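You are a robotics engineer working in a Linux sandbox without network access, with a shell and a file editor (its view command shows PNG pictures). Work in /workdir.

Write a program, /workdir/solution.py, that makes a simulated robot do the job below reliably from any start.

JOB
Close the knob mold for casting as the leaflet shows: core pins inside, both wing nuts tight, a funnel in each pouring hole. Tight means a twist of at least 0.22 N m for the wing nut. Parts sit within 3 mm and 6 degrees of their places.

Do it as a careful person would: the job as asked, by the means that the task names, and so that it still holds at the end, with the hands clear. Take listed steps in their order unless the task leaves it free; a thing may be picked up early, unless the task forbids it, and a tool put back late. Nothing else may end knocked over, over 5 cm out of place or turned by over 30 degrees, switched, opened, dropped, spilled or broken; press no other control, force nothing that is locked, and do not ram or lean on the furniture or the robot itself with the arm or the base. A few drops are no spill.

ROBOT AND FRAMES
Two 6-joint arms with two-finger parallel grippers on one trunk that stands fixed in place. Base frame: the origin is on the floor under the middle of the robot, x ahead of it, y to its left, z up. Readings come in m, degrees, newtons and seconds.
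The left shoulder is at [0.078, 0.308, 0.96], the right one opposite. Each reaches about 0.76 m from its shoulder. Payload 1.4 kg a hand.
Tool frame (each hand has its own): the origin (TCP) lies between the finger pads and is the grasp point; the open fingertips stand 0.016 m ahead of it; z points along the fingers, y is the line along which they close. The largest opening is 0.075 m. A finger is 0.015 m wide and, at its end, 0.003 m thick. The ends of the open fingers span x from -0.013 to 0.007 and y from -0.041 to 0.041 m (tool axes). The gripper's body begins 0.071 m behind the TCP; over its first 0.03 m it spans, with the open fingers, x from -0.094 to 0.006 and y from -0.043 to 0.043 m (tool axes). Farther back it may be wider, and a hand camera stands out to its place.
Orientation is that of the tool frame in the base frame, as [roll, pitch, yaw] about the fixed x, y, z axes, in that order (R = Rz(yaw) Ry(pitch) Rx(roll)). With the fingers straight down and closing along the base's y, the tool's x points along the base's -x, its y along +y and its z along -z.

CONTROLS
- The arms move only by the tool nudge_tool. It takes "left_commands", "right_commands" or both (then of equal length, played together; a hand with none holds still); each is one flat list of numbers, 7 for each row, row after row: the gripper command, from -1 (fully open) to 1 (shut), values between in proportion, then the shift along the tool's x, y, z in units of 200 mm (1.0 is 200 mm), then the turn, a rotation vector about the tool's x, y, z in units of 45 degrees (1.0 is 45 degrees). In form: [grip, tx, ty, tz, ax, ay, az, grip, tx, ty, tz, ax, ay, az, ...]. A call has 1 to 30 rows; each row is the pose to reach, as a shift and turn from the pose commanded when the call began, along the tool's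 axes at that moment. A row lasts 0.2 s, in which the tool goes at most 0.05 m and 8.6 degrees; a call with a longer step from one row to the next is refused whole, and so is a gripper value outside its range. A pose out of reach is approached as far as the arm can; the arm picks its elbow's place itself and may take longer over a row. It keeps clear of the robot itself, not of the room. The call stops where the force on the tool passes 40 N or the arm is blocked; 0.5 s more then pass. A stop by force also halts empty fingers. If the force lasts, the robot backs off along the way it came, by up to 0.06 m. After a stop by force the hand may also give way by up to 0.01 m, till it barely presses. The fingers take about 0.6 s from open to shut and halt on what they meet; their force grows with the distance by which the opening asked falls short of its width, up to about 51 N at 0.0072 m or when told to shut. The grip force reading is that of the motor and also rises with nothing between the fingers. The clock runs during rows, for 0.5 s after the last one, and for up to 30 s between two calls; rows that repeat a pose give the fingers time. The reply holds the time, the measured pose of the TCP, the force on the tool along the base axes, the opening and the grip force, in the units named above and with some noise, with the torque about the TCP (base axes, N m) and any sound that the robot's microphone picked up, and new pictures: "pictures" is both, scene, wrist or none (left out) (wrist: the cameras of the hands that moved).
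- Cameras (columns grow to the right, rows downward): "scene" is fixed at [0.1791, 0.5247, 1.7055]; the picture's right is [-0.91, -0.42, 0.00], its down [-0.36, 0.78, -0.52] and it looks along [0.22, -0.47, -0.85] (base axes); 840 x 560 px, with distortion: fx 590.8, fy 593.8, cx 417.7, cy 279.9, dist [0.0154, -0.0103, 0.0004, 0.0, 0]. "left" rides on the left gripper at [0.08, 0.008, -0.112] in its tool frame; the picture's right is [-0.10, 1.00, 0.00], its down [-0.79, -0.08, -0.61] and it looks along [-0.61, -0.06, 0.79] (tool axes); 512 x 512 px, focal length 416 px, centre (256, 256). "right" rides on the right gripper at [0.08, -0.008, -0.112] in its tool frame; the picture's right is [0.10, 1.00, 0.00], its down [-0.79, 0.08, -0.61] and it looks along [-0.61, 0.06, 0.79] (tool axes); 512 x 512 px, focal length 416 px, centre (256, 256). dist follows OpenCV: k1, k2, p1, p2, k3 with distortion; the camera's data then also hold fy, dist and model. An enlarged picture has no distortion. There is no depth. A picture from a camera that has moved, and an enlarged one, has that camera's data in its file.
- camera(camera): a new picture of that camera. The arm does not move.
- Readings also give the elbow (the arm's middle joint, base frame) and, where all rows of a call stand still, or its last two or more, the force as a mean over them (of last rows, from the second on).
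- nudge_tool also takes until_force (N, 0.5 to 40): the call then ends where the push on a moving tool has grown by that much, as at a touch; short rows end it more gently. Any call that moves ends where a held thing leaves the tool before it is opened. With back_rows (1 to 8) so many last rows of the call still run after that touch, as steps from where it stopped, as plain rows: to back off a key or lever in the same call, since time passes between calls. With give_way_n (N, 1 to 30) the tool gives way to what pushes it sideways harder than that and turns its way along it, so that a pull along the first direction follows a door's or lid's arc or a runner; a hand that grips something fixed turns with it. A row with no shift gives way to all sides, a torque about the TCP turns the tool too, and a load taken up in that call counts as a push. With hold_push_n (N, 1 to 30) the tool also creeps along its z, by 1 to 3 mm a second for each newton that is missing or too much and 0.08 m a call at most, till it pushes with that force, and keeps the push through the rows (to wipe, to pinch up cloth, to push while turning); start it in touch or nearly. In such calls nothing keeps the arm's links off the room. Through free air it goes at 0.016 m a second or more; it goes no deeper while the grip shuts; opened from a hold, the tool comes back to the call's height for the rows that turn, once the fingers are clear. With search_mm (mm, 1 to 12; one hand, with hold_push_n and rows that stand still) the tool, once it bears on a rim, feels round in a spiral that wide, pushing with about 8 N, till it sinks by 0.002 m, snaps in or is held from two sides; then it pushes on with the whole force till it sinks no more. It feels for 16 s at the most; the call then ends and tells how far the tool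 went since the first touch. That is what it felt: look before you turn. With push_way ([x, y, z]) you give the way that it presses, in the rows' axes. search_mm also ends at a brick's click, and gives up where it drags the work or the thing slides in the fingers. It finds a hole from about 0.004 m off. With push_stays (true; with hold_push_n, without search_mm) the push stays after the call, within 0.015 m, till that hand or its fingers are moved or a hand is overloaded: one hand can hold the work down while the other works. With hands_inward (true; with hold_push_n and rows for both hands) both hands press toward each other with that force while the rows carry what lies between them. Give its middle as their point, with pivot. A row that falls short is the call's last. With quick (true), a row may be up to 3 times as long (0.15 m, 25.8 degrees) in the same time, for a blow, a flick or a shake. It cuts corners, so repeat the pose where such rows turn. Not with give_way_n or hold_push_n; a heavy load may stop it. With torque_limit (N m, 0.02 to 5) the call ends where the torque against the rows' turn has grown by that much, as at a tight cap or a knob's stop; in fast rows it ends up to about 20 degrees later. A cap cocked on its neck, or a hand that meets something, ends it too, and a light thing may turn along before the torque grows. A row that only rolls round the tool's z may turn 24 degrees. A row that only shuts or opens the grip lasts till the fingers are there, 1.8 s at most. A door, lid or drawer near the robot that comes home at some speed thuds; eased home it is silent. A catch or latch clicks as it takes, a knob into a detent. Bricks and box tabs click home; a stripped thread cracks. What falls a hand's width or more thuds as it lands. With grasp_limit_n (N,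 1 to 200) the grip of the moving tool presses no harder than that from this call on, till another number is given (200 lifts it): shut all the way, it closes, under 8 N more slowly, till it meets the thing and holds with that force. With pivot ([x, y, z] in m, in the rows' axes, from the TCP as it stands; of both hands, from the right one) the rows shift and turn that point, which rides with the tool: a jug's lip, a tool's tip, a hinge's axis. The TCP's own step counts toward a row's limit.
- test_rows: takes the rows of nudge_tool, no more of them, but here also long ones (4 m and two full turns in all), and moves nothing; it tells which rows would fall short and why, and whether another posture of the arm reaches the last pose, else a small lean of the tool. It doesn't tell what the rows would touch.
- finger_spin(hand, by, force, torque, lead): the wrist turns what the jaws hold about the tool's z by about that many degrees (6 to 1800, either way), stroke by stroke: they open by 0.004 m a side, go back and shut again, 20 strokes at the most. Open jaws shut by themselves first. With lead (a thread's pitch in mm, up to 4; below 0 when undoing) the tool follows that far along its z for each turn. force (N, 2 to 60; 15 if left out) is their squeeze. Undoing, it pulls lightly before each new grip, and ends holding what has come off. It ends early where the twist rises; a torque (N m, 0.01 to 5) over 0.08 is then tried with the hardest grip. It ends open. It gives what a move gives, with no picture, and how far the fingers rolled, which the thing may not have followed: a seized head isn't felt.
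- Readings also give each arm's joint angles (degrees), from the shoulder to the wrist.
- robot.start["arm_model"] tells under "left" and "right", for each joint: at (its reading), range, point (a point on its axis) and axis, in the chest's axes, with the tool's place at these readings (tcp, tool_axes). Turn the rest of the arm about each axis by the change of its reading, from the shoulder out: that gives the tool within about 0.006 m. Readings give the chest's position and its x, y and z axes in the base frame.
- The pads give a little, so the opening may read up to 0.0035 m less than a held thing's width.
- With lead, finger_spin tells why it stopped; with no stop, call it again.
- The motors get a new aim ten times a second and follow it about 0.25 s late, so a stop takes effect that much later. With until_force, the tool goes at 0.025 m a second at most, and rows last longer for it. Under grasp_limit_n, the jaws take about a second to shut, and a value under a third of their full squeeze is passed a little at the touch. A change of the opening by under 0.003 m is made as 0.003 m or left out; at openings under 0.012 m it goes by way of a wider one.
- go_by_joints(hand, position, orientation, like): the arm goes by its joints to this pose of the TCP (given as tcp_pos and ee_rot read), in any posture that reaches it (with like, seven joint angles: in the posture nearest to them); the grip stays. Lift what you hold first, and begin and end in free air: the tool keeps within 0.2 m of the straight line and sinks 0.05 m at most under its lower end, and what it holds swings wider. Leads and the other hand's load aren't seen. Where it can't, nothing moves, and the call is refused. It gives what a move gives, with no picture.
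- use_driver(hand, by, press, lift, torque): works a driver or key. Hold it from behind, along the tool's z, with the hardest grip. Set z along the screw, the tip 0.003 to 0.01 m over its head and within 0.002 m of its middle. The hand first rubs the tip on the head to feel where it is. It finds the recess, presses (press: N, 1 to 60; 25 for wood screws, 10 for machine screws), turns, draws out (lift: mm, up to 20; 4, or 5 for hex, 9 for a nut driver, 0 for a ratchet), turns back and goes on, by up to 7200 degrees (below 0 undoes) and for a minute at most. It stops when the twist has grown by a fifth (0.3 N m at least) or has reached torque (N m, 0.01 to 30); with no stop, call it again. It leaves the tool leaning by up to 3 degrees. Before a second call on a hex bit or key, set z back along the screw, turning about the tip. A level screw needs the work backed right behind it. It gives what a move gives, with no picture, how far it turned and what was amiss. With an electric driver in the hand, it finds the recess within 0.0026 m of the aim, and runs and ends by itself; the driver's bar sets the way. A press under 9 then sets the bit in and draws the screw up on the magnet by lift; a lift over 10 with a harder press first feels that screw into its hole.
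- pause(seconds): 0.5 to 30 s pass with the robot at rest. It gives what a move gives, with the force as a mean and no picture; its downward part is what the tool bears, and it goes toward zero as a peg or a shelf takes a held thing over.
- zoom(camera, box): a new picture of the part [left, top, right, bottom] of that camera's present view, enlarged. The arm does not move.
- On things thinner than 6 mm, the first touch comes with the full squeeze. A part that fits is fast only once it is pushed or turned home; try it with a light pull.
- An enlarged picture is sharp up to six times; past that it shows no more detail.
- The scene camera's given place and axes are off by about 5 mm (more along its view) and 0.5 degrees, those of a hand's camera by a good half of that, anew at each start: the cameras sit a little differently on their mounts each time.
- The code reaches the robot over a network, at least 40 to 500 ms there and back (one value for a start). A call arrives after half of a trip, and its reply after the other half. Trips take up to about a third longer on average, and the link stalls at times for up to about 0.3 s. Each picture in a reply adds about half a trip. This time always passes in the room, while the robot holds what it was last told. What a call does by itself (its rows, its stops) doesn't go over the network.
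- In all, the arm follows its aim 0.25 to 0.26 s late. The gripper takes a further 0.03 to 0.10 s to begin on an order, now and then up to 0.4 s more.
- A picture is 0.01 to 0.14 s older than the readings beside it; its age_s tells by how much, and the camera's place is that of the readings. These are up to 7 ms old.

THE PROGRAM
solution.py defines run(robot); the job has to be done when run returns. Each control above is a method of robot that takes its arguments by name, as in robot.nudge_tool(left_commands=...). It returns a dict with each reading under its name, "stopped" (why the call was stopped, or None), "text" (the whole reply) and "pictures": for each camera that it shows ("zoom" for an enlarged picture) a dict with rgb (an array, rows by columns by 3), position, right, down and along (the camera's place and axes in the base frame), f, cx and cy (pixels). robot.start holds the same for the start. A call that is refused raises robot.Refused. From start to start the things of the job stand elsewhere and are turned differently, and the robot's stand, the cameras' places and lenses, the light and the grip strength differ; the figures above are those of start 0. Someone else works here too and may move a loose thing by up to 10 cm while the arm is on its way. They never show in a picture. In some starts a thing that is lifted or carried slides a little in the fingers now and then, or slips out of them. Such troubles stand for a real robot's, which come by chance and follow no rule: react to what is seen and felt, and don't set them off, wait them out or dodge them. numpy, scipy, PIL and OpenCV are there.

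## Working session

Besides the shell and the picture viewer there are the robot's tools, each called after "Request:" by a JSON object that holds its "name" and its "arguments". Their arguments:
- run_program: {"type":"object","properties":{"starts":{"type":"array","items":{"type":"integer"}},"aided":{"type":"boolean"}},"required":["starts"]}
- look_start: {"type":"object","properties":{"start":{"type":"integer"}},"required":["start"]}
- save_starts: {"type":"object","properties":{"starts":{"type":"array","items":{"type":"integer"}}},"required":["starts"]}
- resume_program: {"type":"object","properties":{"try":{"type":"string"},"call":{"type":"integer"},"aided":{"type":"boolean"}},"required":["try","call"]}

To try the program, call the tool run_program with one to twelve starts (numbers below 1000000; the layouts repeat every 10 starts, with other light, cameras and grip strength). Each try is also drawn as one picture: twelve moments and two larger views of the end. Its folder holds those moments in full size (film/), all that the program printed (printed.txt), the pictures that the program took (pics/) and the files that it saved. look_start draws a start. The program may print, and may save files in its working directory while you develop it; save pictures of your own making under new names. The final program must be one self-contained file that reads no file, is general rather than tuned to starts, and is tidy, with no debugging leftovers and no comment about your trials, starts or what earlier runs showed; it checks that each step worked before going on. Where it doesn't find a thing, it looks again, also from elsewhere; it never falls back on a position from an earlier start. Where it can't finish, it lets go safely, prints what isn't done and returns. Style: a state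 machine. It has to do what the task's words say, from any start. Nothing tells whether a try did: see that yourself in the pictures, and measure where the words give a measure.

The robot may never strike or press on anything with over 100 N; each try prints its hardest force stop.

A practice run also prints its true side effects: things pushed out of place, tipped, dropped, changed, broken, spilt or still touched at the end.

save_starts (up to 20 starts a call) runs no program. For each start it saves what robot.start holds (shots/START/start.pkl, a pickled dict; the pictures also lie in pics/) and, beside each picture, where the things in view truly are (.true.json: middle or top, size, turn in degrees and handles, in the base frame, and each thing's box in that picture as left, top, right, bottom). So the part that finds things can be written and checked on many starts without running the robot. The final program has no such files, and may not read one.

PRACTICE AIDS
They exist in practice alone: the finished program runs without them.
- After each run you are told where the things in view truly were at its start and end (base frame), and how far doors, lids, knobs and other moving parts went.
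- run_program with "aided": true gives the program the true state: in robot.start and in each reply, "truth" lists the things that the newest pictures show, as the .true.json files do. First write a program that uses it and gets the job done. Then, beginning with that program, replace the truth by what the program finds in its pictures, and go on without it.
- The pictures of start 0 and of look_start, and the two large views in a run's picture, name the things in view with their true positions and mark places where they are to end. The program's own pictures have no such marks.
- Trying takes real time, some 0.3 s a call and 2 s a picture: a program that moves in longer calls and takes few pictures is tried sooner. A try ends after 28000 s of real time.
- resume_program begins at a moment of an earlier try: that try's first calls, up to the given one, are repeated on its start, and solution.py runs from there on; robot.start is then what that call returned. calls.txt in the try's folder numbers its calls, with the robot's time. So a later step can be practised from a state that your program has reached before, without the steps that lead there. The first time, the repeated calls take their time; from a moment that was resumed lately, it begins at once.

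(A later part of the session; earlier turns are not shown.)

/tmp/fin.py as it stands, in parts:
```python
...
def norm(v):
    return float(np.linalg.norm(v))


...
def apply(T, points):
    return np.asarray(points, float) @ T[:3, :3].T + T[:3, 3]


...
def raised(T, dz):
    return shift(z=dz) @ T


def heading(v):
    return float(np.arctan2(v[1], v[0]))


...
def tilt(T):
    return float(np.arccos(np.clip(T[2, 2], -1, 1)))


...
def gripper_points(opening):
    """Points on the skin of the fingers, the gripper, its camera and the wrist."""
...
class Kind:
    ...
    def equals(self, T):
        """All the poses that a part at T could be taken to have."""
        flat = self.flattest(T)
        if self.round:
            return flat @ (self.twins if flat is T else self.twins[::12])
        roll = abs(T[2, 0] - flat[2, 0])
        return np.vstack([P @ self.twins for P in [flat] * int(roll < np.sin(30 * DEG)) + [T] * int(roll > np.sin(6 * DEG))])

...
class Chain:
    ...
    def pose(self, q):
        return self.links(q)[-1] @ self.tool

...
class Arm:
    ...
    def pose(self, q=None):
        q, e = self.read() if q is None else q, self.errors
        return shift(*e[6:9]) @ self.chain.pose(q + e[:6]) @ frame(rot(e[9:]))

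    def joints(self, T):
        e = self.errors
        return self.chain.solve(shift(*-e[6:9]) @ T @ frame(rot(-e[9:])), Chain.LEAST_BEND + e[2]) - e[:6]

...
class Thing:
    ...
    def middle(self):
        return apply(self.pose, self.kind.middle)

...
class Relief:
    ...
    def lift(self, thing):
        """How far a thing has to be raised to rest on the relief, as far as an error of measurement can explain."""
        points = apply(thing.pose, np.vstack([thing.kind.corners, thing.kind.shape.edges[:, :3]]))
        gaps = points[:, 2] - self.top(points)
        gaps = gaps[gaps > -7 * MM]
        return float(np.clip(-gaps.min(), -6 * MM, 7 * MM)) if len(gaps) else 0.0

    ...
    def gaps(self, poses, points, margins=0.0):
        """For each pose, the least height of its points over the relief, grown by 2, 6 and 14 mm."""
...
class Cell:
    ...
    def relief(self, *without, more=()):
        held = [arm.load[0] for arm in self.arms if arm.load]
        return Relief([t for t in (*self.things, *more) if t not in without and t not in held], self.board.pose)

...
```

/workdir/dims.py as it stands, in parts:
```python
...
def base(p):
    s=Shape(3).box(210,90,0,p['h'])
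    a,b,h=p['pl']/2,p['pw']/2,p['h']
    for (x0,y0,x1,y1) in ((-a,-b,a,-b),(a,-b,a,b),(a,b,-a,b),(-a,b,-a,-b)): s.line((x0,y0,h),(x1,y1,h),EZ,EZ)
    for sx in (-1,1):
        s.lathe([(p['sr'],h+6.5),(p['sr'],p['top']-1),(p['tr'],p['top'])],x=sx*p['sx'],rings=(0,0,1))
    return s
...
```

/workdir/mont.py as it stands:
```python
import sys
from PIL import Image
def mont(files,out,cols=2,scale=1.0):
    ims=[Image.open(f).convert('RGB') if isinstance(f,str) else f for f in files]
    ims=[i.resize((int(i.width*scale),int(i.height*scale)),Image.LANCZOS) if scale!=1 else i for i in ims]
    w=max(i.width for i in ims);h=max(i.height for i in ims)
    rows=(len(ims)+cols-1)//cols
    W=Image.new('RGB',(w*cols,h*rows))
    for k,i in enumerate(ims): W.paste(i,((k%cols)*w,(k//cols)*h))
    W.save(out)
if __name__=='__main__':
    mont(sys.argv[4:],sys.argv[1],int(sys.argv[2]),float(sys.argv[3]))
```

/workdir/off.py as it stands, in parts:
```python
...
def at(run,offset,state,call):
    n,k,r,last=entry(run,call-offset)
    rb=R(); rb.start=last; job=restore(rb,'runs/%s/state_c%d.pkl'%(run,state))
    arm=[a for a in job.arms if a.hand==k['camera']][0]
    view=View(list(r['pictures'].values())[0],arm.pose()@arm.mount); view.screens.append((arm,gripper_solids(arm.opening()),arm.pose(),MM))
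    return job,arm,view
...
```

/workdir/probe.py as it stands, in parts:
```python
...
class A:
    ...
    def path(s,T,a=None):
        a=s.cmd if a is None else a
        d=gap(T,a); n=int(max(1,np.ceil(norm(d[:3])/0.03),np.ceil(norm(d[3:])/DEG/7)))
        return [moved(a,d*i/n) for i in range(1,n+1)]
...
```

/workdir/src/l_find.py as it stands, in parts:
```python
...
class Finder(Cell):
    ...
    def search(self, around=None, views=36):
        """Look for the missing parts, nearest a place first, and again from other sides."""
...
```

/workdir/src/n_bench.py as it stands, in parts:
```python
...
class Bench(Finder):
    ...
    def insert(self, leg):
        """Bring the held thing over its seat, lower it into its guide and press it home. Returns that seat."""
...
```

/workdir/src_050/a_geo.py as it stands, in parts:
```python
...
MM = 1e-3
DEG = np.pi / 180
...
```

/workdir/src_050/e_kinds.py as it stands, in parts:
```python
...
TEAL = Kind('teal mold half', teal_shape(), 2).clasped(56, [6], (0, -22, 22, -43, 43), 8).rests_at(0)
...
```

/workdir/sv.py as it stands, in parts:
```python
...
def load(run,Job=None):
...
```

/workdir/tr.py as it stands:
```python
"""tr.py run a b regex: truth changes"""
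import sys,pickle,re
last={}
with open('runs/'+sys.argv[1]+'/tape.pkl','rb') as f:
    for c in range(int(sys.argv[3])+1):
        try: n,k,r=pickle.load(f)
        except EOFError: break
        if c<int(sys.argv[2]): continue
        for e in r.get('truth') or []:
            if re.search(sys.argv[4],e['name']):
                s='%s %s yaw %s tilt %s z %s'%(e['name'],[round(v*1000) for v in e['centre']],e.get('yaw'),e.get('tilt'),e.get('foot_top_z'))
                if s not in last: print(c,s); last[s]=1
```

```bash
cd /workdir && python3 tr.py 050_start109 584 1113 'nut|base|plate' | cut -c1-120 | awk 'NR>0' | tail -n +14 | awk '{k=$1; printf "%s %s %s%s%s y%s t%s | ", $1,$3,$4,$5,$6,$8,$10} NR%4==0{print ""}' | head -50; grep -E "SETBACK|PLACED|tighten|plan |<nudge" runs/050_start109/log.txt | awk -F'[][ ]' '$2>=300' | cut -c1-170 | head -70
```

```text
614 nut [429,120,871] y-179.0 t1 | 615 nut [428,121,893] y-179.0 t1 | 616 nut [429,121,882] y-179.0 t1 | 620 nut [431,120,853] y-179.0 t0 | 
623 nut [429,120,854] y-179.0 t0 | 629 nut [431,120,854] y-179.0 t1 | 631 nut [431,120,854] y-179.0 t1 | 632 nut [433,120,851] y-179.0 t1 | 
635 nut [429,122,851] y-179.0 t0 | 638 nut [429,122,851] y-179.0 t1 | 641 nut [430,120,854] y-179.0 t1 | 643 nut [429,120,854] y-179.0 t1 | 
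647 nut [432,120,868] y-179.0 t1 | 648 nut [432,120,869] y-179.0 t1 | 649 nut [431,120,913] y-179.0 t1 | 650 nut [317,-19,791] y34.0 t2 | 
651 nut [317,-19,769] y34.0 t2 | 652 nut [317,-19,763] y34.0 t2 | 654 nut [317,-19,762] y34.0 t0 | 669 nut [318,-20,763] y34.0 t0 | 
670 nut [321,-23,815] y34.0 t0 | 672 nut [431,118,899] y14.0 t3 | 673 nut [430,120,888] y15.0 t4 | 677 nut [427,126,851] y15.0 t2 | 
680 nut [428,122,852] y15.0 t2 | 683 nut [429,121,853] y15.0 t2 | 686 nut [428,120,851] y15.0 t2 | 689 nut [428,120,852] y15.0 t2 | 
692 nut [430,120,851] y15.0 t1 | 695 nut [429,120,854] y15.0 t2 | 698 nut [429,119,851] y14.0 t2 | 701 nut [429,120,853] y14.0 t2 | 
702 nut [428,120,852] y14.0 t2 | 703 nut [428,120,852] y14.0 t2 | 704 nut [429,122,851] y14.0 t2 | 707 nut [429,121,870] y14.0 t2 | 
708 nut [426,120,894] y15.0 t2 | 709 nut [428,120,883] y14.0 t2 | 713 nut [429,120,853] y15.0 t2 | 716 nut [429,120,854] y14.0 t2 | 
719 nut [429,122,855] y14.0 t2 | 722 nut [428,121,851] y14.0 t1 | 725 nut [428,121,851] y14.0 t2 | 731 nut [429,122,855] y15.0 t1 | 
732 nut [429,122,855] y15.0 t1 | 733 nut [428,122,855] y15.0 t1 | 737 nut [429,120,853] y14.0 t2 | 743 nut [429,119,870] y15.0 t1 | 
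744 nut [428,120,894] y15.0 t1 | 745 nut [428,120,882] y15.0 t2 | 749 nut [430,120,854] y15.0 t2 | 752 nut [429,120,854] y14.0 t2 | 
755 nut [429,122,851] y14.0 t2 | 758 nut [428,121,852] y14.0 t1 | 761 nut [426,121,847] y14.0 t0 | 761 nut [426,-43,847] y31.0 t0 | 
761 base [426,39,795] y-90.0 t0 | 762 nut [426,121,847] y14.0 t0 | 773 nut [426,121,847] y-85.0 t0 | 780 nut [426,121,846] y93.0 t0 | 
783 nut [426,121,845] y-88.0 t0 | 786 nut [426,121,845] y92.0 t0 | 789 nut [426,121,844] y-88.0 t0 | 790 nut [426,-43,847] y30.0 t0 | 
792 nut [426,121,843] y94.0 t0 | 795 nut [426,121,843] y-88.0 t0 | 802 nut [426,121,842] y92.0 t0 | 805 nut [426,121,842] y-85.0 t0 | 
808 nut [426,121,841] y92.0 t0 | 811 nut [426,121,840] y-87.0 t0 | 812 nut [426,121,840] y-88.0 t0 | 814 nut [426,121,840] y93.0 t0 | 
817 plate [427,39,824] y-90.0 t1 | 817 nut [426,121,839] y-87.0 t0 | 818 plate [427,39,824] y-90.0 t1 | 824 plate [427,39,825] y-90.0 t3 | 
824 nut [426,121,838] y97.0 t0 | 825 nut [426,121,838] y96.0 t0 | 827 plate [427,39,828] y-90.0 t5 | 827 nut [427,121,838] y-84.0 t0 | 
827 nut [426,-41,851] y29.0 t5 | 828 plate [427,39,827] y-90.0 t5 | 828 nut [427,121,838] y-85.0 t0 | 828 nut [426,-41,850] y29.0 t5 | 
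830 plate [417,41,827] y-103.0 t5 | 830 nut [434,121,838] y-116.0 t0 | 830 nut [399,-37,850] y16.0 t6 | 830 base [416,41,795] y-103.0 t0 | 
831 plate [416,41,827] y-103.0 t5 | 831 nut [399,-36,850] y16.0 t5 | 857 plate [416,41,827] y-103.0 t4 | 857 nut [399,-35,850] y17.0 t11 | 
858 nut [402,-37,851] y-51.0 t5 | 859 nut [404,-35,851] y-103.0 t6 | 868 plate [416,41,827] y-103.0 t4 | 868 nut [406,-34,850] y-101.0 t8 | 
869 plate [417,41,828] y-103.0 t5 | 869 nut [406,-34,851] y-100.0 t5 | 870 plate [417,41,828] y-103.0 t5 | 870 nut [406,-33,851] y-100.0 t5 | 
871 plate [417,41,827] y-103.0 t4 | 871 nut [407,-33,850] y-99.0 t8 | 872 plate [417,41,827] y-103.0 t5 | 872 nut [406,-33,850] y-99.0 t5 | 
873 plate [417,41,827] y-103.0 t5 | 873 nut [406,-33,851] y-99.0 t5 | 874 plate [417,41,828] y-103.0 t5 | 874 nut [406,-33,851] y-99.0 t5 | 
875 plate [416,41,828] y-103.0 t6 | 875 nut [406,-32,853] y-99.0 t6 | 876 plate [416,41,829] y-103.0 t6 | 877 plate [421,41,827] y-106.0 t5 | 
877 nut [443,120,838] y-120.0 t0 | 877 nut [407,-30,850] y-103.0 t5 | 877 base [420,41,795] y-106.0 t0 | 878 nut [407,-30,850] y-103.0 t5 | 
880 nut [443,120,838] y-119.0 t0 | 880 nut [408,-30,850] y-102.0 t5 | 1023 plate [421,41,827] y-106.0 t5 | 1023 nut [408,-27,850] y-118.0 t5 | 
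1024 nut [410,-27,850] y-120.0 t5 | [307 658s] plan wing nut left 0.000175 True w 0.017 lean put 0.17 part tilt 0.17
[444 798s] PLACED wing nut 1 0.833 218 [2.2 -1.2 2.3 -1.4 0.7 1.1]
[449 812s] plan wing nut right 33.5 False w 0.0452 lean put 40 part tilt 117
[456 834s] SETBACK TAKE the fingers missed the wing nut
[457 835s] plan wing nut right 24.4 False w 0.045 lean put 12 part tilt 117
[460 853s] plan wing nut left 12.6 False w 0.045 lean put 30 part tilt 30
[464 877s] plan funnel left 9.87 False w 0.034 lean put 35 part tilt 70
[470 940s] plan wing nut right 28.7 False w 0.045 lean put 20 part tilt 90
[485 973s] plan wing nut right 10.9 False w 0.045 lean put 45 part tilt 30
[501 1006s] plan wing nut left 0.00746 True w 0.017 lean put 2.45 part tilt 2.57
[647 1162s] SETBACK INSERT the wing nut does not go in
[662 1189s] plan wing nut left 0.134 True w 0.017 lean put 8.12 part tilt 1.89
[767 1298s] PLACED wing nut 1 0.795 219 [-1.7 0.6 -1. 0.3 -1.7 -1.5]
[830 1457s] <nudge_tool> {'quick': True, 'torque_limit': 0.2} stopped in row 6 (left hand): the torque grew by the amount asked; the commanded pose is now the measured on
[836 1466s] SETBACK SCREW a wing nut is not to be seen on its stud
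[862 1518s] tighten left False 180 -61.7
[868 1535s] <nudge_tool> {'torque_limit': 0.15} stopped in row 20 (left hand): the torque grew by the amount asked; the commanded pose is now the measured one
[869 1536s] <nudge_tool> {} stopped in row 3 (left hand): the held thing left the tool; the commanded pose is now the measured one
[877 1545s] <nudge_tool> {} stopped in row 5 (left hand): the held thing left the tool; the commanded pose is now the measured one
[879 1545s] tighten left True 65.6 -0.164 0.12/10/17/0 0.34/12/10/2 0.40/13/10/2 0.43/16/12/2 0.49/17/15/2 0.56/22/12/2
[888 1561s] SETBACK TIGHTEN a wing nut is not to be seen on its stud
[899 1583s] SETBACK AUDIT a wing nut is not to be seen on its stud
[922 1624s] SETBACK TIGHTEN a wing nut is not to be seen on its stud
[933 1646s] SETBACK AUDIT a wing nut is not to be seen on its stud
[944 1668s] SETBACK AUDIT a wing nut is not to be seen on its stud
[955 1690s] SETBACK AUDIT a wing nut is not to be seen on its stud
[966 1712s] SETBACK AUDIT a wing nut is not to be seen on its stud
[977 1735s] SETBACK AUDIT a wing nut is not to be seen on its stud
[997 1770s] SETBACK TIGHTEN a wing nut is not to be seen on its stud
[1033 1846s] SETBACK TIGHTEN a wing nut is not to be seen on its stud
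[1044 1868s] SETBACK AUDIT a wing nut is not to be seen on its stud
[1055 1891s] SETBACK AUDIT a wing nut is not to be seen on its stud
[1066 1913s] SETBACK AUDIT a wing nut is not to be seen on its stud
[1077 1935s] SETBACK AUDIT a wing nut is not to be seen on its stud
[1088 1958s] SETBACK AUDIT a wing nut is not to be seen on its stud
[1099 1980s] SETBACK AUDIT a wing nut is not to be seen on its stud
[1110 2003s] SETBACK AUDIT a wing nut is not to be seen on its stud
```

```bash
cd /workdir && for r in 049_start91 048_start81 047_start81 046_start71 045_start61 044_start61; do [ -d runs/$r ] && echo == $r && grep -E "(plan|push|approach).*teal|push " runs/$r/log.txt | cut -c1-160 | head -8; done; ls runs | tail -70 | tr '\n' ' '
```

```text
== 049_start91
[197 518s] plan teal mold half right 23.8 False w 0.056 lean put 49 part tilt 0
[215 560s] plan teal mold half left 2.05 True w 0.056 lean put 35.5 part tilt 0.537
[248 650s] push clamp plate right [648.0, -150.0, 764.0] [-29. -0.4 0. 0. 0. 0. ] 40
[257 680s] push clamp plate right [631.0, -147.0, 766.0] [-17. 0.4 0. 0. 0. 0. ] 32
== 047_start81
[222 492s] plan teal mold half right 23.5 False w 0.056 lean put 49 part tilt 0
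[240 528s] plan teal mold half left 1.42 True w 0.056 lean put 27.1 part tilt 0.254
[274 604s] push clamp plate right [648.0, -149.0, 764.0] [-29. -0.3 0. 0. 0. 0. ] 40
[313 689s] push clamp plate right [637.0, -145.0, 767.0] [-23. 0.7 0. 0. 0. 0. ] 32
== 046_start71
[273 541s] plan teal mold half right 23 False w 0.056 lean put 49 part tilt 0
[290 580s] plan teal mold half left 1.59 True w 0.056 lean put 27.1 part tilt 0.507
[325 685s] push clamp plate right [648.0, -149.0, 764.0] [-46.8 -27. 0. 0. 0. 0. ] 40
[335 734s] push clamp plate right [639.0, -152.0, 765.0] [-28. -7.5 0. 0. 0. 0. ] 32
== 044_start61
[163 400s] plan teal mold half left 18.9 False w 0.056 lean put 36 part tilt 0
[171 420s] plan teal mold half left 8.68 False w 0.056 lean put 36.3 part tilt 0
[178 437s] plan teal mold half left 1.57 True w 0.056 lean put 30.5 part tilt 0.472
[185 447s] plan teal mold half left 0.904 True w 0.056 lean put 30.4 part tilt 0.472
028_start27 029_start27 030_start27 031_start27 032_start27 033_start27 034_start27 035_start27 036_start27 037_start27 038_start27 039_start27 040_start27 041_start27 042_start27 043_start50 043_start53 044_start60 044_start61 044_start62 044_start63 044_start64 044_start65 044_start66 044_start67 044_start68 044_start69 045_start60 045_start69 046_start70 046_start71 046_start72 046_start73 046_start74 046_start75 046_start76 046_start77 046_start78 046_start79 047_start80 047_start81 047_start82 047_start83 047_start84 047_start85 047_start86 047_start87 047_start88 047_start89 048_start80 049_start90 049_start91 049_start92 049_start93 049_start94 049_start95 049_start96 049_start97 049_start98 049_start99 050_start100 050_start101 050_start102 050_start103 050_start104 050_start105 050_start106 050_start107 050_start108 050_start109 
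```

```bash
cd /workdir && grep -h " mount " runs/050_start10*/log.txt | cut -c1-230; grep -E "\] (nut|stroke|stud|gauge|load) " runs/050_start109/log.txt | awk -F'[][ ]' '$2>=660 && $2<=900' | cut -c1-170
```

```text
[20 61s] left mount 0.951 [3.5 0.1 -0.3 0.6 0.6 0.3] [-0.0, 0.4, 0.6, 6.2, 0.7, 0.0] [0. -0. -1.1 -0.3 -0.1 0.5] [0.8, 0.7, 1.1, 0.9, 0.4, 0.5, 0.5]
[37 108s] right mount 0.969 [-0.9 -0.5 3.4 -0.2 0.2 -0.3] [1.6, 0.2, 0.9, -0.1, -0.4, -3.3] [-2.2 2. 2.3 -0.1 0.3 0. ] [0.8, 0.7, 1.1, 0.9, 0.4, 0.5, 0.5, 0.4, 0.5, 0.6, 0.6, 0.5, 0.6, 0.3]
[18 64s] left mount 0.981 [2.3 -1.6 -6.7 0.8 0.5 0.6] [-0.0, 0.2, 0.2, -0.9, 1.8, 2.0] [-0. 0. 1.9 -0.4 -0.1 -0.2] [0.5, 0.3, 0.3, 0.6, 0.4, 0.4, 0.5]
[35 127s] right mount 0.961 [2.4 -0.9 -3.6 -0.4 0.2 -0.6] [1.5, -0.0, -0.4, -2.9, 1.4, -3.9] [-1.2 1.1 -0.1 0.1 0.1 -0.3] [0.5, 0.3, 0.3, 0.6, 0.4, 0.4, 0.5, 0.3, 0.4, 0.4, 0.5, 0.5, 0.3, 0.4]
[19 73s] left mount 0.963 [-1.9 -0.7 8. 0.3 0.9 0.6] [0.0, -0.1, 0.1, -1.8, -0.7, -2.0] [0. -0. 0.3 -0. -0.5 -0. ] [0.6, 0.4, 0.9, 0.3, 0.4, 0.5, 0.6]
[36 135s] right mount 0.965 [-2.4 -1.5 1.7 -0.2 0.2 -0.4] [-0.8, 0.1, 0.9, 0.1, 0.6, -4.2] [0.8 2.1 1.5 0. 0. -0.3] [0.6, 0.4, 0.9, 0.3, 0.4, 0.5, 0.6, 0.5, 0.5, 0.6, 0.5, 0.7, 0.9, 0.4]
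[20 64s] left mount 0.97 [-0.7 -2.9 3.4 0.6 0.8 0.5] [0.0, -0.3, 0.4, -1.8, 0.7, -0.5] [0. -0. -0. -0.2 -0.3 -0.1] [0.4, 0.3, 0.5, 0.6, 0.2, 0.6, 0.6]
[38 128s] right mount 0.975 [-4.2 2.1 3.3 -0.6 0.1 -0.6] [-0.1, -0.0, 0.4, 1.5, 3.8, -2.6] [0.6 3.8 -2.2 0.1 0.3 -0.1] [0.4, 0.3, 0.5, 0.5, 0.2, 0.6, 0.6, 0.5, 0.3, 0.7, 0.8, 0.4, 0.5, 0.5]
[18 60s] left mount 0.965 [0.6 0.2 3.7 0.7 0.3 0.3] [0.0, -0.3, 0.7, 0.7, -0.6, 0.8] [0. -0. -0.9 -0.4 0.3 -0.2] [0.6, 0.7, 0.9, 0.8, 0.4, 0.5, 0.4]
[35 117s] right mount 0.969 [0.5 1. 1.1 -0.6 0.7 -0.3] [0.2, -0.1, 0.3, -0.5, 0.7, 1.4] [-0.8 1.2 -1. 0.2 -0.2 0.2] [0.6, 0.7, 0.9, 0.8, 0.4, 0.5, 0.4, 0.2, 0.4, 0.4, 0.5, 0.4, 0.5, 0.6]
[17 51s] left mount 0.949 [5.4 1.7 -2. 0.4 0.6 0.4] [-0.0, 0.3, 0.9, 1.7, -0.0, -3.1] [-0. 0. 2.3 -0.1 -0.1 0.3] [0.7, 0.8, 0.6, 0.6, 0.6, 0.6, 0.5]
[35 105s] right mount 0.965 [-1.4 2.2 3.6 -0.5 0.5 -0.6] [1.4, -0.6, 1.1, -1.1, 2.7, -0.3] [-1.5 3.1 0. 0.1 -0.1 0.1] [0.7, 0.8, 0.5, 0.6, 0.6, 0.6, 0.5, 0.5, 0.4, 0.6, 0.4, 0.3, 0.5, 0.4]
[17 56s] left mount 0.977 [0.9 0.1 -2.2 0.6 0.6 0.3] [-0.0, -0.1, -0.3, -1.5, 0.7, -3.0] [-0. 0. -0.9 -0.2 -0.1 0.4] [0.4, 0.4, 0.6, 0.6, 0.5, 0.6, 0.6]
[34 119s] right mount 0.975 [0.1 -0. -2.2 -0.3 0.5 -0.7] [-0.4, 0.5, -0.2, -0.7, 0.5, -1.6] [0.4 1.9 0.7 -0. -0. -0. ] [0.4, 0.4, 0.6, 0.6, 0.5, 0.6, 0.6, 0.8, 0.6, 0.4, 0.4, 0.7, 0.4, 0.6]
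[18 57s] left mount 0.965 [-2.2 -1.9 3.3 0.5 0.4 0.5] [0.0, -0.5, 1.3, 4.3, 1.8, -2.5] [0. -0. -3.8 -0.2 0. 0.2] [0.7, 0.9, 0.7, 0.9, 0.8, 0.4, 0.8]
[37 119s] right mount 0.963 [1.5 -0.3 2.8 -0.5 0.3 -0.6] [1.9, 0.1, 0.9, -2.2, 1.2, 0.9] [-2.4 2.3 2.6 0.3 0.3 0.1] [0.8, 0.9, 0.7, 0.8, 0.8, 0.4, 0.8, 0.7, 0.7, 1.2, 0.7, 0.8, 0.7, 1.0]
[17 64s] left mount 0.967 [-1.2 -1.8 1.9 0.6 0.3 0.3] [-0.0, -0.7, 0.0, -0.4, -1.2, -1.1] [0. -0. -2.5 -0.2 0.1 0. ] [0.5, 0.5, 0.7, 0.7, 0.7, 0.8, 1.3]
[35 133s] right mount 0.969 [5. -0.4 -1.3 -0.3 0.6 -0.3] [-0.3, 0.5, 0.3, -0.5, 0.3, -0.6] [-0.4 1.4 1.2 -0. -0. -0.2] [0.5, 0.5, 0.7, 0.7, 0.7, 0.8, 1.3, 0.5, 0.5, 0.8, 0.5, 0.6, 0.3, 0.6]
[17 58s] left mount 0.961 [-0.8 -1.3 4.4 0.5 0.4 0.4] [-0.0, -0.0, 1.8, 2.3, 0.8, -0.8] [0. -0. 2.1 -0. 0.2 0.5] [0.8, 0.9, 1.3, 0.8, 0.4, 1.0, 0.8]
[37 121s] right mount 0.964 [-4. 1.3 2.8 -0.7 0.2 -0.4] [0.5, 0.3, 0.1, 0.9, -0.7, 0.5] [-1.1 1.4 -0.3 0.3 0.3 0.1] [0.8, 0.9, 1.3, 0.8, 0.4, 1.0, 0.8, 0.5, 0.6, 0.6, 0.5, 0.5, 0.4, 0.4]
[662 1189s] nut 0.696 [-84.9, -0.1, 79.1] 80.4 119
[676 1206s] stud 0.331 88 [-0.9 0.4 -0. -0. -0. 0. ]
[679 1210s] gauge [-1.1 5.1 2.7 -0.3 0.2 0. ] [-0.3, 0.3, 5.7]
[700 1231s] load 0.74 151 0.317 [-1.4 -0.2 2.6 0.3 1.1 0.3]
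[712 1244s] stud 0.296 88 [-0.6 -0.1 -0. -0. -0. 0. ]
[748 1280s] stud 0.331 88 [-0.6 -0.1 -0. -0. -0. 0. ]
[770 1302s] nut 0.766 [81.6, 3.1, 83.4] 78.7 104
[773 1311s] stroke 1 [0.02, 0.03, 0.09] None
[776 1313s] nut 0.82 [80.7, 4.7, 80.0] 87.2 5.33
[780 1326s] stroke 1 [-0.04, -0.01, 0.06] None
[783 1335s] stroke 2 [0.06, 0.03, 0.05] None
[786 1343s] stroke 3 [-0.04, -0.01, 0.1] None
[789 1352s] stroke 4 [-0.04, -0.06, 0.13] None
[792 1360s] stroke 5 [0.0, 0.07, 0.08] None
[795 1369s] stroke 6 [-0.04, 0.05, 0.09] None
[798 1371s] nut 0.732 [83.6, 3.0, 81.6] 81.3 2.45
[802 1384s] stroke 1 [-0.08, -0.03, 0.07] None
[805 1393s] stroke 2 [0.01, 0.05, 0.1] None
[808 1401s] stroke 3 [0.06, 0.02, 0.13] None
[811 1410s] stroke 4 [-0.01, 0.06, 0.08] None
[814 1418s] stroke 5 [-0.01, -0.05, 0.09] None
[817 1427s] stroke 6 [-0.04, -0.06, 0.05] None
[820 1429s] nut 0.617 [83.0, 2.9, 79.3] 80 3.05
[824 1442s] stroke 1 [0.01, 0.1, 0.11] None
[827 1451s] stroke 2 [0.0, 0.04, 0.07] None
[830 1457s] stroke 3 [0.07, 0.09, -0.03] stopped in row 6 (left hand): the torque grew by the amount asked; the commanded pose is now the measured one
[843 1483s] nut 0.614 [-82.2, 0.7, 78.9] 76.4 119
[846 1487s] nut 0.455 [80.1, 4.5, 79.6] 71.7 165
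[849 1491s] nut 0.571 [79.4, 4.3, 79.4] 69.4 163
[852 1495s] nut 0.614 [79.7, 2.5, 74.8] 71.3 -16.7
[855 1499s] nut 0.715 [-80.9, 1.5, 77.2] 71.9 -62.3
[862 1518s] nut 0.775 [-79.7, -2.9, 77.4] 67 -0.629
[865 1524s] nut 0.663 [79.6, 1.9, 75.6] 72.6 -15.1
[879 1545s] nut 0.65 [79.4, 2.2, 76.1] 71.2 -14.9
[882 1551s] nut 0.278 [-86.5, -3.5, 76.7] 82.6 143
[885 1556s] nut 0.294 [-78.5, -1.9, 77.6] 81.3 -0.818
[888 1561s] nut 0.321 [-77.1, -2.1, 77.8] 67.4 25.5
[893 1574s] nut 0.295 [-87.5, -3.5, 76.4] 83.4 13.4
[896 1578s] nut 0.255 [-79.6, -3.7, 77.3] 82.9 13.4
[899 1583s] nut 0.339 [-85.6, -0.6, 75.9] 81.1 154
```

```bash
cd /workdir && awk -F'[][ ]' '$2>=505 && $2<=580' runs/050_start109/log.txt | cut -c1-170; ls runs/050_start109 | grep -E "^t05[1-3]"
```

```text
[506 1024s] spot wing nut 0.766 219 [2.2 -2.9 -0.5 0.4 1.6 -0.5]
[506 1024s] approach [2.5 -3. -0.4 0.4 1.6 -0.5] lean 2.53
[509 1028s] straddle True [0.4 0.3 -1.2 -0.1 -0.3 0. ] [-1.8, 2.9, 4.3]
[510 1029s] closed 0.0156 55.7 [1.4 -0.6 -0.9 -0.3 -0.4 -0.1]
[512 1030s] >> INSERT
[516 1038s] mold 0.827 754 [2. 3.1 -0.9 0.1 0.1 -0.7]
[517 1038s] stud 0.359 88 [-1.1 -0. -0. 0. -0. -0. ]
[520 1041s] gauge [1. 5.3 2. -0.1 0.1 0.1] [-1.4, 2.1, 4.6]
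[523 1044s] hover [-0.4 1.8 5.8 0. 0.2 0.1]
[526 1047s] hover [-0.7 -0.3 6.2 -0.2 0.2 -0.2]
[527 1049s] down [1.1 -1. 3.6 -0.2 -0.4 0.2] [2.3, -0.8, 6.9]
[529 1049s] seen [0.9 -0.8 3.9 -0.3 -0.4 0.2]
[532 1052s] hover [0.5 -0.6 7.4 0. -0.2 0.3]
[533 1055s] down [1.1 -0.4 3.6 -0.2 -0.2 0.1] [-1.7, 0.0, 6.2]
[535 1055s] seen [1.2 -0.2 4.1 -0.2 -0.1 0.1]
[538 1058s] hover [0.9 -2.5 7.9 0.5 0.1 -0.1]
[539 1061s] down [1.1 -0.9 4.3 -0.2 -0.3 0.1] [4.2, -1.5, 6.4]
[541 1061s] seen [1.1 -0.7 4.2 -0.4 -0.3 0.1]
[544 1064s] hover [0.9 -0.1 7.4 0.1 0.1 -0.1]
[545 1067s] down [2.2 1.3 3.8 0. -0.2 0.2] [1.5, 0.2, 8.4]
[547 1067s] seen [1.9 1.9 4.1 -0. -0.2 0.2]
[553 1072s] stud 0.408 80 [-1.1 -0.6 -0. 0. -0. -0. ]
[556 1075s] hover [1.6 0.4 6.6 -0.3 0.1 0.1]
[559 1077s] hover [0.6 -0.2 6.9 -0. 0.1 -0.1]
[560 1080s] down [-0.5 -1.3 3.8 0.1 -0.3 -0. ] [1.9, 0.2, 6.1]
[562 1080s] load 0.725 154 0.294 [-0.9 -0.1 1.8 -0.3 0.8 -0.7]
[562 1080s] seen [-0.7 -1.3 4.2 0.1 -0.2 -0. ]
[565 1084s] hover [0.2 -0.2 7.6 -0. -0.3 0.2]
[566 1087s] down [2.2 -1. 3.6 -0. -0.3 -0. ] [1.0, 0.8, 6.6]
[568 1087s] seen [2. -0.7 4.2 -0. -0.3 -0. ]
[571 1090s] load 0.719 153 0.507 [1.2 -0.1 -0.7 -0.2 2.9 -0.1]
[571 1090s] hover [0. 0. 6. 0.2 2.9 -0. ]
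[572 1094s] down [0.8 -0. 4.4 0. -0.2 0.1] [3.7, -1.2, 6.6]
[574 1094s] seen [1.1 0.1 4.6 -0. -0.1 0.1]
[577 1096s] hover [-0.2 -0. 6.9 0.1 -0.2 0.1]
[578 1099s] down [-0.4 -1.3 3.7 0.2 0.1 -0.1] [1.5, 0.4, 5.9]
[580 1099s] seen [-0.6 -1.2 4.4 0.1 0.2 -0.1]
t0512_126_load.jpg
t0516_127_look.jpg
t0517_128_stud.jpg
t0520_129_look.jpg
t0523_130_look.jpg
t0526_131_look.jpg
t0529_132_look.jpg
t0532_133_look.jpg
t0535_134_look.jpg
t0538_135_look.jpg
```

```bash
cd /workdir && python3 mont.py v/a.png 3 1.0 runs/050_start109/t0516_127_look.jpg runs/050_start109/t0517_128_stud.jpg runs/050_start109/t0526_131_look.jpg runs/050_start109/t0529_132_look.jpg runs/050_start109/t0798_*nut.jpg runs/050_start109/t0820_*nut.jpg && echo ok; grep -h "\] stud " runs/0{49,50}_start*/log.txt | awk '{printf "%s ", $4}'
```

```text
ok
0.647 0.726 0.423 0.466 0.444 0.7 0.774 0.593 0.722 0.619 0.6 0.642 0.622 0.646 0.528 0.558 0.627 0.513 0.622 0.804 0.507 0.607 0.632 0.568 0.583 0.827 0.568 0.638 0.722 0.669 0.684 0.704 0.511 0.595 0.627 0.648 0.617 0.648 0.659 0.708 0.508 0.649 0.359 0.408 0.366 0.359 0.331 0.296 0.331 
```

View /workdir/v/a.png

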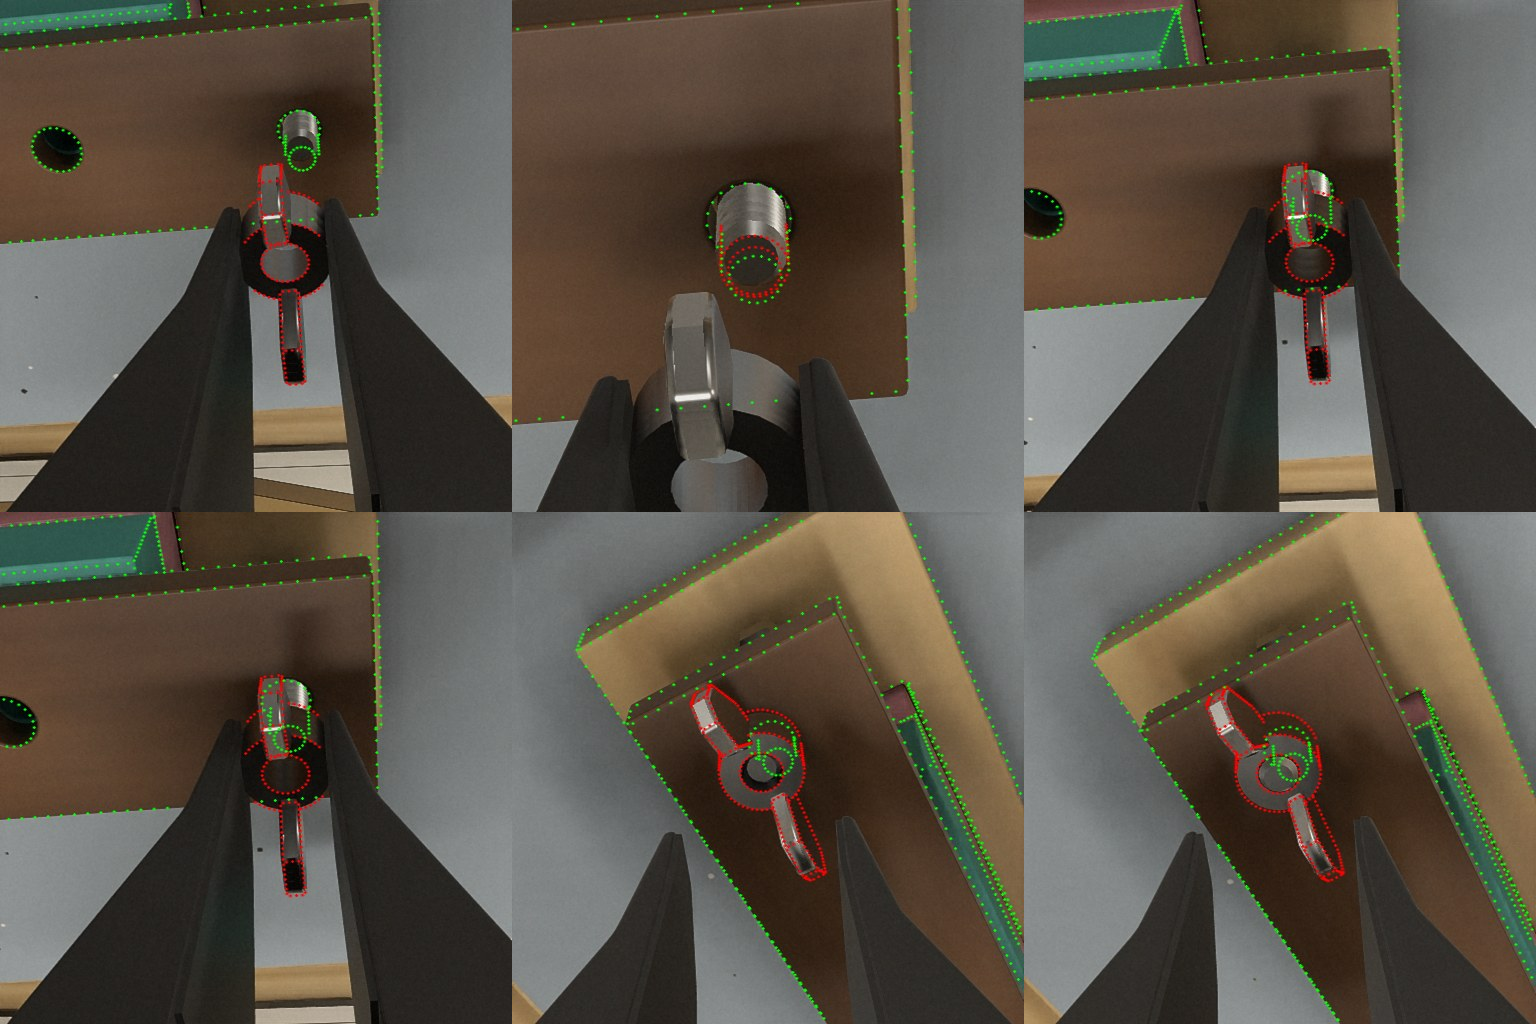

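```bash
cd /workdir && grep -E "PLACED|level" runs/050_start109/log.txt | cut -c1-150; cat > /tmp/s.py <<'EOF'
import pickle,glob,re,sys
import numpy as np
np.set_printoptions(precision=1,suppress=True)
for r in sorted(glob.glob('runs/049_*')+glob.glob('runs/050_*')):
    fs=sorted(glob.glob(r+'/state_c*.pkl'),key=lambda f:int(re.search(r'_c(\d+)',f).group(1)))
    st=pickle.load(open(fs[-1],'rb'))
    print(r[5:],*[(n[:5],(s[:2,3]*1e3).round(1).tolist(),round(float((np.degrees(np.arctan2(s[1,0],s[0,0]))+90)%180-90),1)) for n,p,s in st['things'] if s is not None and n[:4] in('pink','teal','clam','wing')])
EOF
python3 /tmp/s.py | tr -d "'" | cut -c1-200; grep -E "\] (mold|stud)" runs/050_start109/log.txt | awk -F'[][ ]' '$2>=280 && $2<=860' | cut -c1-100 | head -30
```

```text
[102 276s] level 0.996 0.997 [0.4 -0.4 -0.2 0.1 0.5 0. ]
[102 276s] PLACED pink mold half 1 0.996 416 [0.5 0.6 -0. -0. -0. 0. ]
[104 279s] level 0.98 0.98 [0.5 -0.4 -0.3 -0.1 0.1 0. ]
[104 279s] PLACED pink mold half 2 0.98 862 [0.4 0.6 -0.1 -0. -0. -0. ]
[140 323s] PLACED core pin 1 0.96 105 [-0.9 -0.3 0.7 -0.1 1. -0. ]
[175 368s] PLACED core pin 1 0.971 104 [-0.7 -0.3 0.9 -0. 0.6 -0. ]
[205 419s] level 1 1 [-0.9 -0.1 0. 0.1 -0.3 -0. ]
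[205 419s] PLACED teal mold half 1 1 202 [0.1 -1.1 0. 0. 0. 0. ]
[207 424s] level 0.983 0.986 [-0.9 -0.1 -0.2 0.1 -0.4 0. ]
[207 424s] PLACED teal mold half 2 0.983 492 [0.1 -1.1 -0.1 0. 0. 0. ]
[232 466s] level 0.949 0.963 [-1. -0.3 -0.3 -0.2 -0.5 0. ]
[232 466s] PLACED clamp plate 1 0.949 217 [-0.4 1.1 -0. -0. 0. 0. ]
[234 470s] level 0.949 0.956 [-1. -0.4 0.2 -0.3 0. -0. ]
[234 470s] PLACED clamp plate 2 0.949 448 [-0.4 1. -0. -0. 0. 0. ]
[444 798s] PLACED wing nut 1 0.833 218 [2.2 -1.2 2.3 -1.4 0.7 1.1]
[767 1298s] PLACED wing nut 1 0.795 219 [-1.7 0.6 -1. 0.3 -1.7 -1.5]
049_start90 (pink , [-0.4, -0.6], 0.0) (teal , [-0.7, -0.1], -0.2) (wing , [-81.9, -0.3], 1.7) (wing , [82.6, -0.5], -3.9) (clamp, [-0.1, 0.1], -0.2)
049_start91 (pink , [-0.4, -0.4], 0.1) (teal , [-0.3, -0.2], 0.1) (wing , [-82.0, 0.0], -42.6) (wing , [82.0, 0.0], 0.9) (clamp, [-0.4, -1.3], 0.3)
049_start92 (pink , [0.2, -0.3], 0.2) (teal , [-0.2, -0.4], 0.1) (wing , [-82.1, 0.1], -61.0) (wing , [82.2, 0.1], -53.2) (clamp, [-0.7, 0.3], 0.0)
049_start93 (pink , [-0.5, -0.6], -0.0) (teal , [-0.1, -0.0], 0.1) (clamp, [-0.5, 1.1], -0.1) (wing , [82.1, -0.3], -58.7) (wing , [-82.4, 0.3], 45.0)
049_start94 (pink , [-0.5, -0.6], 0.0) (teal , [-0.4, 0.3], -0.0) (clamp, [0.8, -0.6], 0.2) (wing , [-82.3, 0.4], 74.9) (wing , [82.6, 0.1], 16.6)
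049_start95 (pink , [-0.3, -0.5], 0.0) (teal , [-1.0, -0.7], 0.0) (wing , [81.8, -1.1], 12.2) (wing , [-82.0, -1.0], 1.9) (clamp, [1.0, -1.2], 0.0)
049_start96 (pink , [0.4, -0.6], 0.1) (teal , [0.5, -0.8], 0.0) (clamp, [-0.6, -0.9], 0.1) (wing , [-82.3, 0.1], -17.1) (wing , [82.0, -0.2], 34.3)
049_start97 (pink , [-0.1, -0.5], -0.4) (teal , [-0.2, 0.1], -0.1) (clamp, [0.8, 0.5], -0.0) (wing , [82.4, -0.2], 17.7) (wing , [-82.4, -0.2], -60.3)
049_start98 (pink , [0.3, 0.4], 0.0) (teal , [-0.2, -0.5], -0.1) (clamp, [0.2, -0.4], 0.0) (wing , [-82.4, 0.2], -36.7) (wing , [82.2, -0.3], 35.7)
049_start99 (pink , [-0.2, -0.5], 0.1) (teal , [-0.0, -0.3], 0.1) (clamp, [0.2, -0.6], 0.0) (wing , [82.6, 0.7], -17.9) (wing , [-82.9, -0.6], 0.3)
050_start100 (pink , [-0.6, -0.1], -0.0) (teal , [-0.2, 0.0], -0.1) (wing , [81.3, 0.7], 82.6) (wing , [-82.1, 0.9], 89.3) (clamp, [-0.2, -0.0], -0.2)
050_start101 (pink , [0.4, -0.4], 0.0)
050_start102 (pink , [-0.4, -0.5], 0.0) (teal , [-0.4, -0.8], 0.3) (wing , [-82.4, -0.6], -76.1) (wing , [82.1, 0.2], 14.6) (clamp, [0.9, 0.3], -0.2)
050_start103 (pink , [-0.2, 0.4], -0.1) (clamp, [-1.1, 0.5], -0.0) (wing , [82.1, -0.1], 26.8) (wing , [-82.1, -0.5], 52.1) (teal , [-0.6, 0.4], -0.1)
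050_start104 (pink , [-0.5, 0.0], 0.0) (teal , [-0.2, -0.4], 0.0) (clamp, [0.5, 0.9], 0.0) (wing , [82.6, -0.0], 65.7) (wing , [-82.2, 0.4], 13.5)
050_start105 (pink , [0.2, 0.5], -0.0) (wing , [82.3, -0.3], 20.2) (teal , [-0.6, 0.1], 0.1) (clamp, [1.0, -0.0], 0.1) (wing , [-82.1, -0.1], 89.6)
050_start106 (pink , [-0.3, -0.6], 0.1) (teal , [-0.6, -1.1], 0.1) (clamp, [0.5, -0.6], 0.0) (wing , [81.9, -0.1], 24.1)
050_start107 (pink , [0.0, 0.4], 0.0) (teal , [0.2, 0.2], -0.0) (clamp, [0.7, 0.3], -0.3) (wing , [82.0, 0.2], 78.8) (wing , [-82.5, 0.0], 14.6)
050_start108 (pink , [-0.4, 0.1], 0.1) (teal , [-0.7, -0.1], 0.1) (clamp, [0.6, -0.5], 0.1) (wing , [-82.6, 0.3], 84.1) (wing , [82.0, 0.3], 41.8)
050_start109 (pink , [-0.4, -0.6], -0.0) (teal , [-0.4, 0.5], 0.0) (clamp, [-0.6, 1.2], 0.1) (wing , [-82.8, -0.9], -0.3) (wing , [82.0, 0.0], -14.1)
[322 687s] mold 0.777 524 [-0.9 -3.6 -2.7 -1.8 1.5 0.5]
[323 687s] stud 0.659 79 [1.2 -0.6 -0. 0. 0. -0. ]
[362 723s] stud 0.708 73 [-0.5 -0.2 0. 0. -0. -0. ]
[397 756s] mold 0.748 493 [0.6 -0.3 1.2 0. 0. -0. ]
[398 756s] stud 0.508 75 [0.8 0.5 -0. -0. 0. -0. ]
[431 786s] stud 0.649 69 [-0.5 -0.4 0. 0. -0. -0. ]
[444 798s] mold 0.801 505 [2.7 2.1 -0.2 0. 0.1 0.1]
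[448 812s] mold 0.778 711 [-6.4 2.3 2.6 1.4 1. -0.1]
[516 1038s] mold 0.827 754 [2. 3.1 -0.9 0.1 0.1 -0.7]
[517 1038s] stud 0.359 88 [-1.1 -0. -0. 0. -0. -0. ]
[553 1072s] stud 0.408 80 [-1.1 -0.6 -0. 0. -0. -0. ]
[586 1104s] stud 0.366 88 [-1.1 -0. -0. 0. -0. -0. ]
[619 1134s] stud 0.359 88 [-1. 0. -0. 0. -0. -0.]
[659 1184s] mold 0.892 436 [4.3 1.4 -0.7 -0.1 -0.6 0.4]
[661 1189s] mold 0.808 237 [2.1 -3.2 5.1 0.1 0.2 -0.2]
[675 1206s] mold 0.74 454 [-2.9 2.2 -6. -0. -1.1 -0.4]
[676 1206s] stud 0.331 88 [-0.9 0.4 -0. -0. -0. 0. ]
[679 1210s] mold 0.726 418 [-0.9 -0.3 -0.5 0.1 -0. -0.1]
[682 1212s] mold 0.749 422 [-0. 0.4 0.2 0.1 -0. 0. ]
[685 1215s] mold 0.729 422 [0.6 -0. 0.2 0. -0.2 0.3]
[691 1221s] mold 0.734 430 [0. 0.1 0.5 0. -0. -0.1]
[697 1228s] mold 0.744 413 [0.1 -0.1 0.3 0. -0. 0.2]
[703 1235s] mold 0.639 424 [0.2 0.6 0.8 -0. 0.1 -0.1]
[711 1244s] mold 0.748 457 [0.4 0.2 0.3 -0.1 0.1 -0.1]
[712 1244s] stud 0.296 88 [-0.6 -0.1 -0. -0. -0. 0. ]
[715 1247s] mold 0.746 421 [-0.2 0. -0.3 0. -0.1 0.1]
[718 1250s] mold 0.73 426 [0.4 0.5 -0.1 0.1 -0.2 0. ]
[721 1253s] mold 0.748 415 [-0.1 -0.6 -0.1 -0. -0. -0. ]
[724 1256s] mold 0.744 421 [-0.1 -0.1 -0.3 -0. 0. -0. ]
[733 1266s] mold 0.732 413 [-0.3 -0. -0. 0.1 0. -0.1]
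```

```bash
cd /workdir && cat off.py; cat > /tmp/t1.py <<'EOF'
import sys; sys.path.insert(0,'/workdir')
from off import *
job,arm,view=at('050_start101',0,219,218)
teal=[t for t in job.things if t.kind is TEAL][0]
print(teal.middle(), heading(teal.pose[:3,0])/DEG, job.base.pose[:3,3])
rel=job.relief(teal)
P=TEAL.equals(raised(teal.pose,rel.lift(teal)))
for arm in job.arms:
    rows=[]
    for g in TEAL.grasps:
        for T in P:
            W=T@g.pose
            room=min(arm.room(W,g.opening),arm.chain.room(arm.joints(raised(W,0.025)))+2*DEG)/DEG
            if room>-3:
                pts=gripper_points(g.opening); far=np.linalg.norm(pts-(0,0,0.015),axis=1)-g.opening/2
                gp=rel.gaps(W[None],pts,0.04*np.maximum(far,0))[0]
                wp=apply(W,pts); k=(wp[:,2]-0.04*np.maximum(far,0)-rel.at(wp)).argmin()
                rows.append((round(float(gp[0]/MM),1),round(float(room),1),round(180-tilt(W)/DEG),(g.pose[:3,3]/MM).round().tolist(),round(g.cost,1),(pts[k]/MM).round().tolist(),(wp[k]/MM).round().tolist()))
    print(arm.hand,len(rows))
    for r in sorted(rows,reverse=True)[:12]: print('  ',r)
EOF
OMP_NUM_THREADS=1 python3 /tmp/t1.py; ls runs/050_start101/state_c*
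```

```text
"""offline: job,arm,view = at(run, offset, state_call, call)"""
import os; os.environ['OMP_NUM_THREADS']='1'
import pickle,cv2,numpy as np
import solution as S
from solution import *
from PIL import Image
S.note=lambda *w: print('  note',' '.join(S._f(x) for x in w))
class R: pass
def entry(run,i):
    with open('runs/'+run+'/tape.pkl','rb') as f:
        last=None
        for j in range(i+1):
            n,k,r=pickle.load(f)
            if 'left_tcp_pos' in r and n not in('camera','zoom'): last=r
    for p in r['pictures'].values(): p['rgb']=cv2.imdecode(p['rgb'],-1)
    return n,k,r,last
def at(run,offset,state,call):
    n,k,r,last=entry(run,call-offset)
    rb=R(); rb.start=last; job=restore(rb,'runs/%s/state_c%d.pkl'%(run,state))
    arm=[a for a in job.arms if a.hand==k['camera']][0]
    view=View(list(r['pictures'].values())[0],arm.pose()@arm.mount); view.screens.append((arm,gripper_solids(arm.opening()),arm.pose(),MM))
    return job,arm,view
def draw(view,items):
    img=view.rgb.copy()
    for col,(shape,T) in zip([(255,0,0),(0,255,0),(255,255,0),(0,0,255)],items):
        for u,v in view.project(apply(T,view.visible(shape,T)[0])): cv2.circle(img,(int(u*16),int(v*16)),11,col,-1,cv2.LINE_AA,4)
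    return Image.fromarray(img)
runs/050_start101/state_c107.pkl
runs/050_start101/state_c110.pkl
runs/050_start101/state_c172.pkl
runs/050_start101/state_c195.pkl
runs/050_start101/state_c219.pkl
runs/050_start101/state_c226.pkl
runs/050_start101/state_c228.pkl
runs/050_start101/state_c236.pkl
runs/050_start101/state_c238.pkl
runs/050_start101/state_c245.pkl
runs/050_start101/state_c247.pkl
runs/050_start101/state_c255.pkl
runs/050_start101/state_c258.pkl
runs/050_start101/state_c267.pkl
runs/050_start101/state_c270.pkl
runs/050_start101/state_c279.pkl
runs/050_start101/state_c282.pkl
runs/050_start101/state_c290.pkl
runs/050_start101/state_c292.pkl
runs/050_start101/state_c300.pkl
runs/050_start101/state_c302.pkl
runs/050_start101/state_c304.pkl
runs/050_start101/state_c306.pkl
runs/050_start101/state_c308.pkl
runs/050_start101/state_c310.pkl
runs/050_start101/state_c312.pkl
runs/050_start101/state_c314.pkl
runs/050_start101/state_c316.pkl
runs/050_start101/state_c318.pkl
runs/050_start101/state_c320.pkl
runs/050_start101/state_c322.pkl
runs/050_start101/state_c324.pkl
runs/050_start101/state_c326.pkl
runs/050_start101/state_c328.pkl
runs/050_start101/state_c330.pkl
runs/050_start101/state_c332.pkl
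runs/050_start101/state_c334.pkl
runs/050_start101/state_c336.pkl
runs/050_start101/state_c338.pkl
runs/050_start101/state_c340.pkl
runs/050_start101/state_c342.pkl
runs/050_start101/state_c344.pkl
runs/050_start101/state_c346.pkl
runs/050_start101/state_c96.pklTraceback (most recent call last):
  File "/tmp/t1.py", line 3, in <module>
    job,arm,view=at('050_start101',0,219,218)
                 ~~^^^^^^^^^^^^^^^^^^^^^^^^^^
  File "/workdir/off.py", line 19, in at
    rb=R(); rb.start=last; job=restore(rb,'runs/%s/state_c%d.pkl'%(run,state))
                               ~~~~~~~^^^^^^^^^^^^^^^^^^^^^^^^^^^^^^^^^^^^^^^^
  File "/workdir/solution.py", line 2649, in restore
    st=pickle.load(open(path,'rb')); now=robot.start; robot.start=st['start'] or pickle.load(open(os.path.dirname(path)+'/state_start.pkl','rb')); cell=Job(robot); cell.things=[]
                                                                                                                                                        ~~~^^^^^^^
  File "/workdir/solution.py", line 2391, in __init__
    self.mishaps = Setback, robot.Refused, ValueError, LookupError      # the last two come of degenerate fits
                            ^^^^^^^^^^^^^
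AttributeError: 'R' object has no attribute 'Refused'
```

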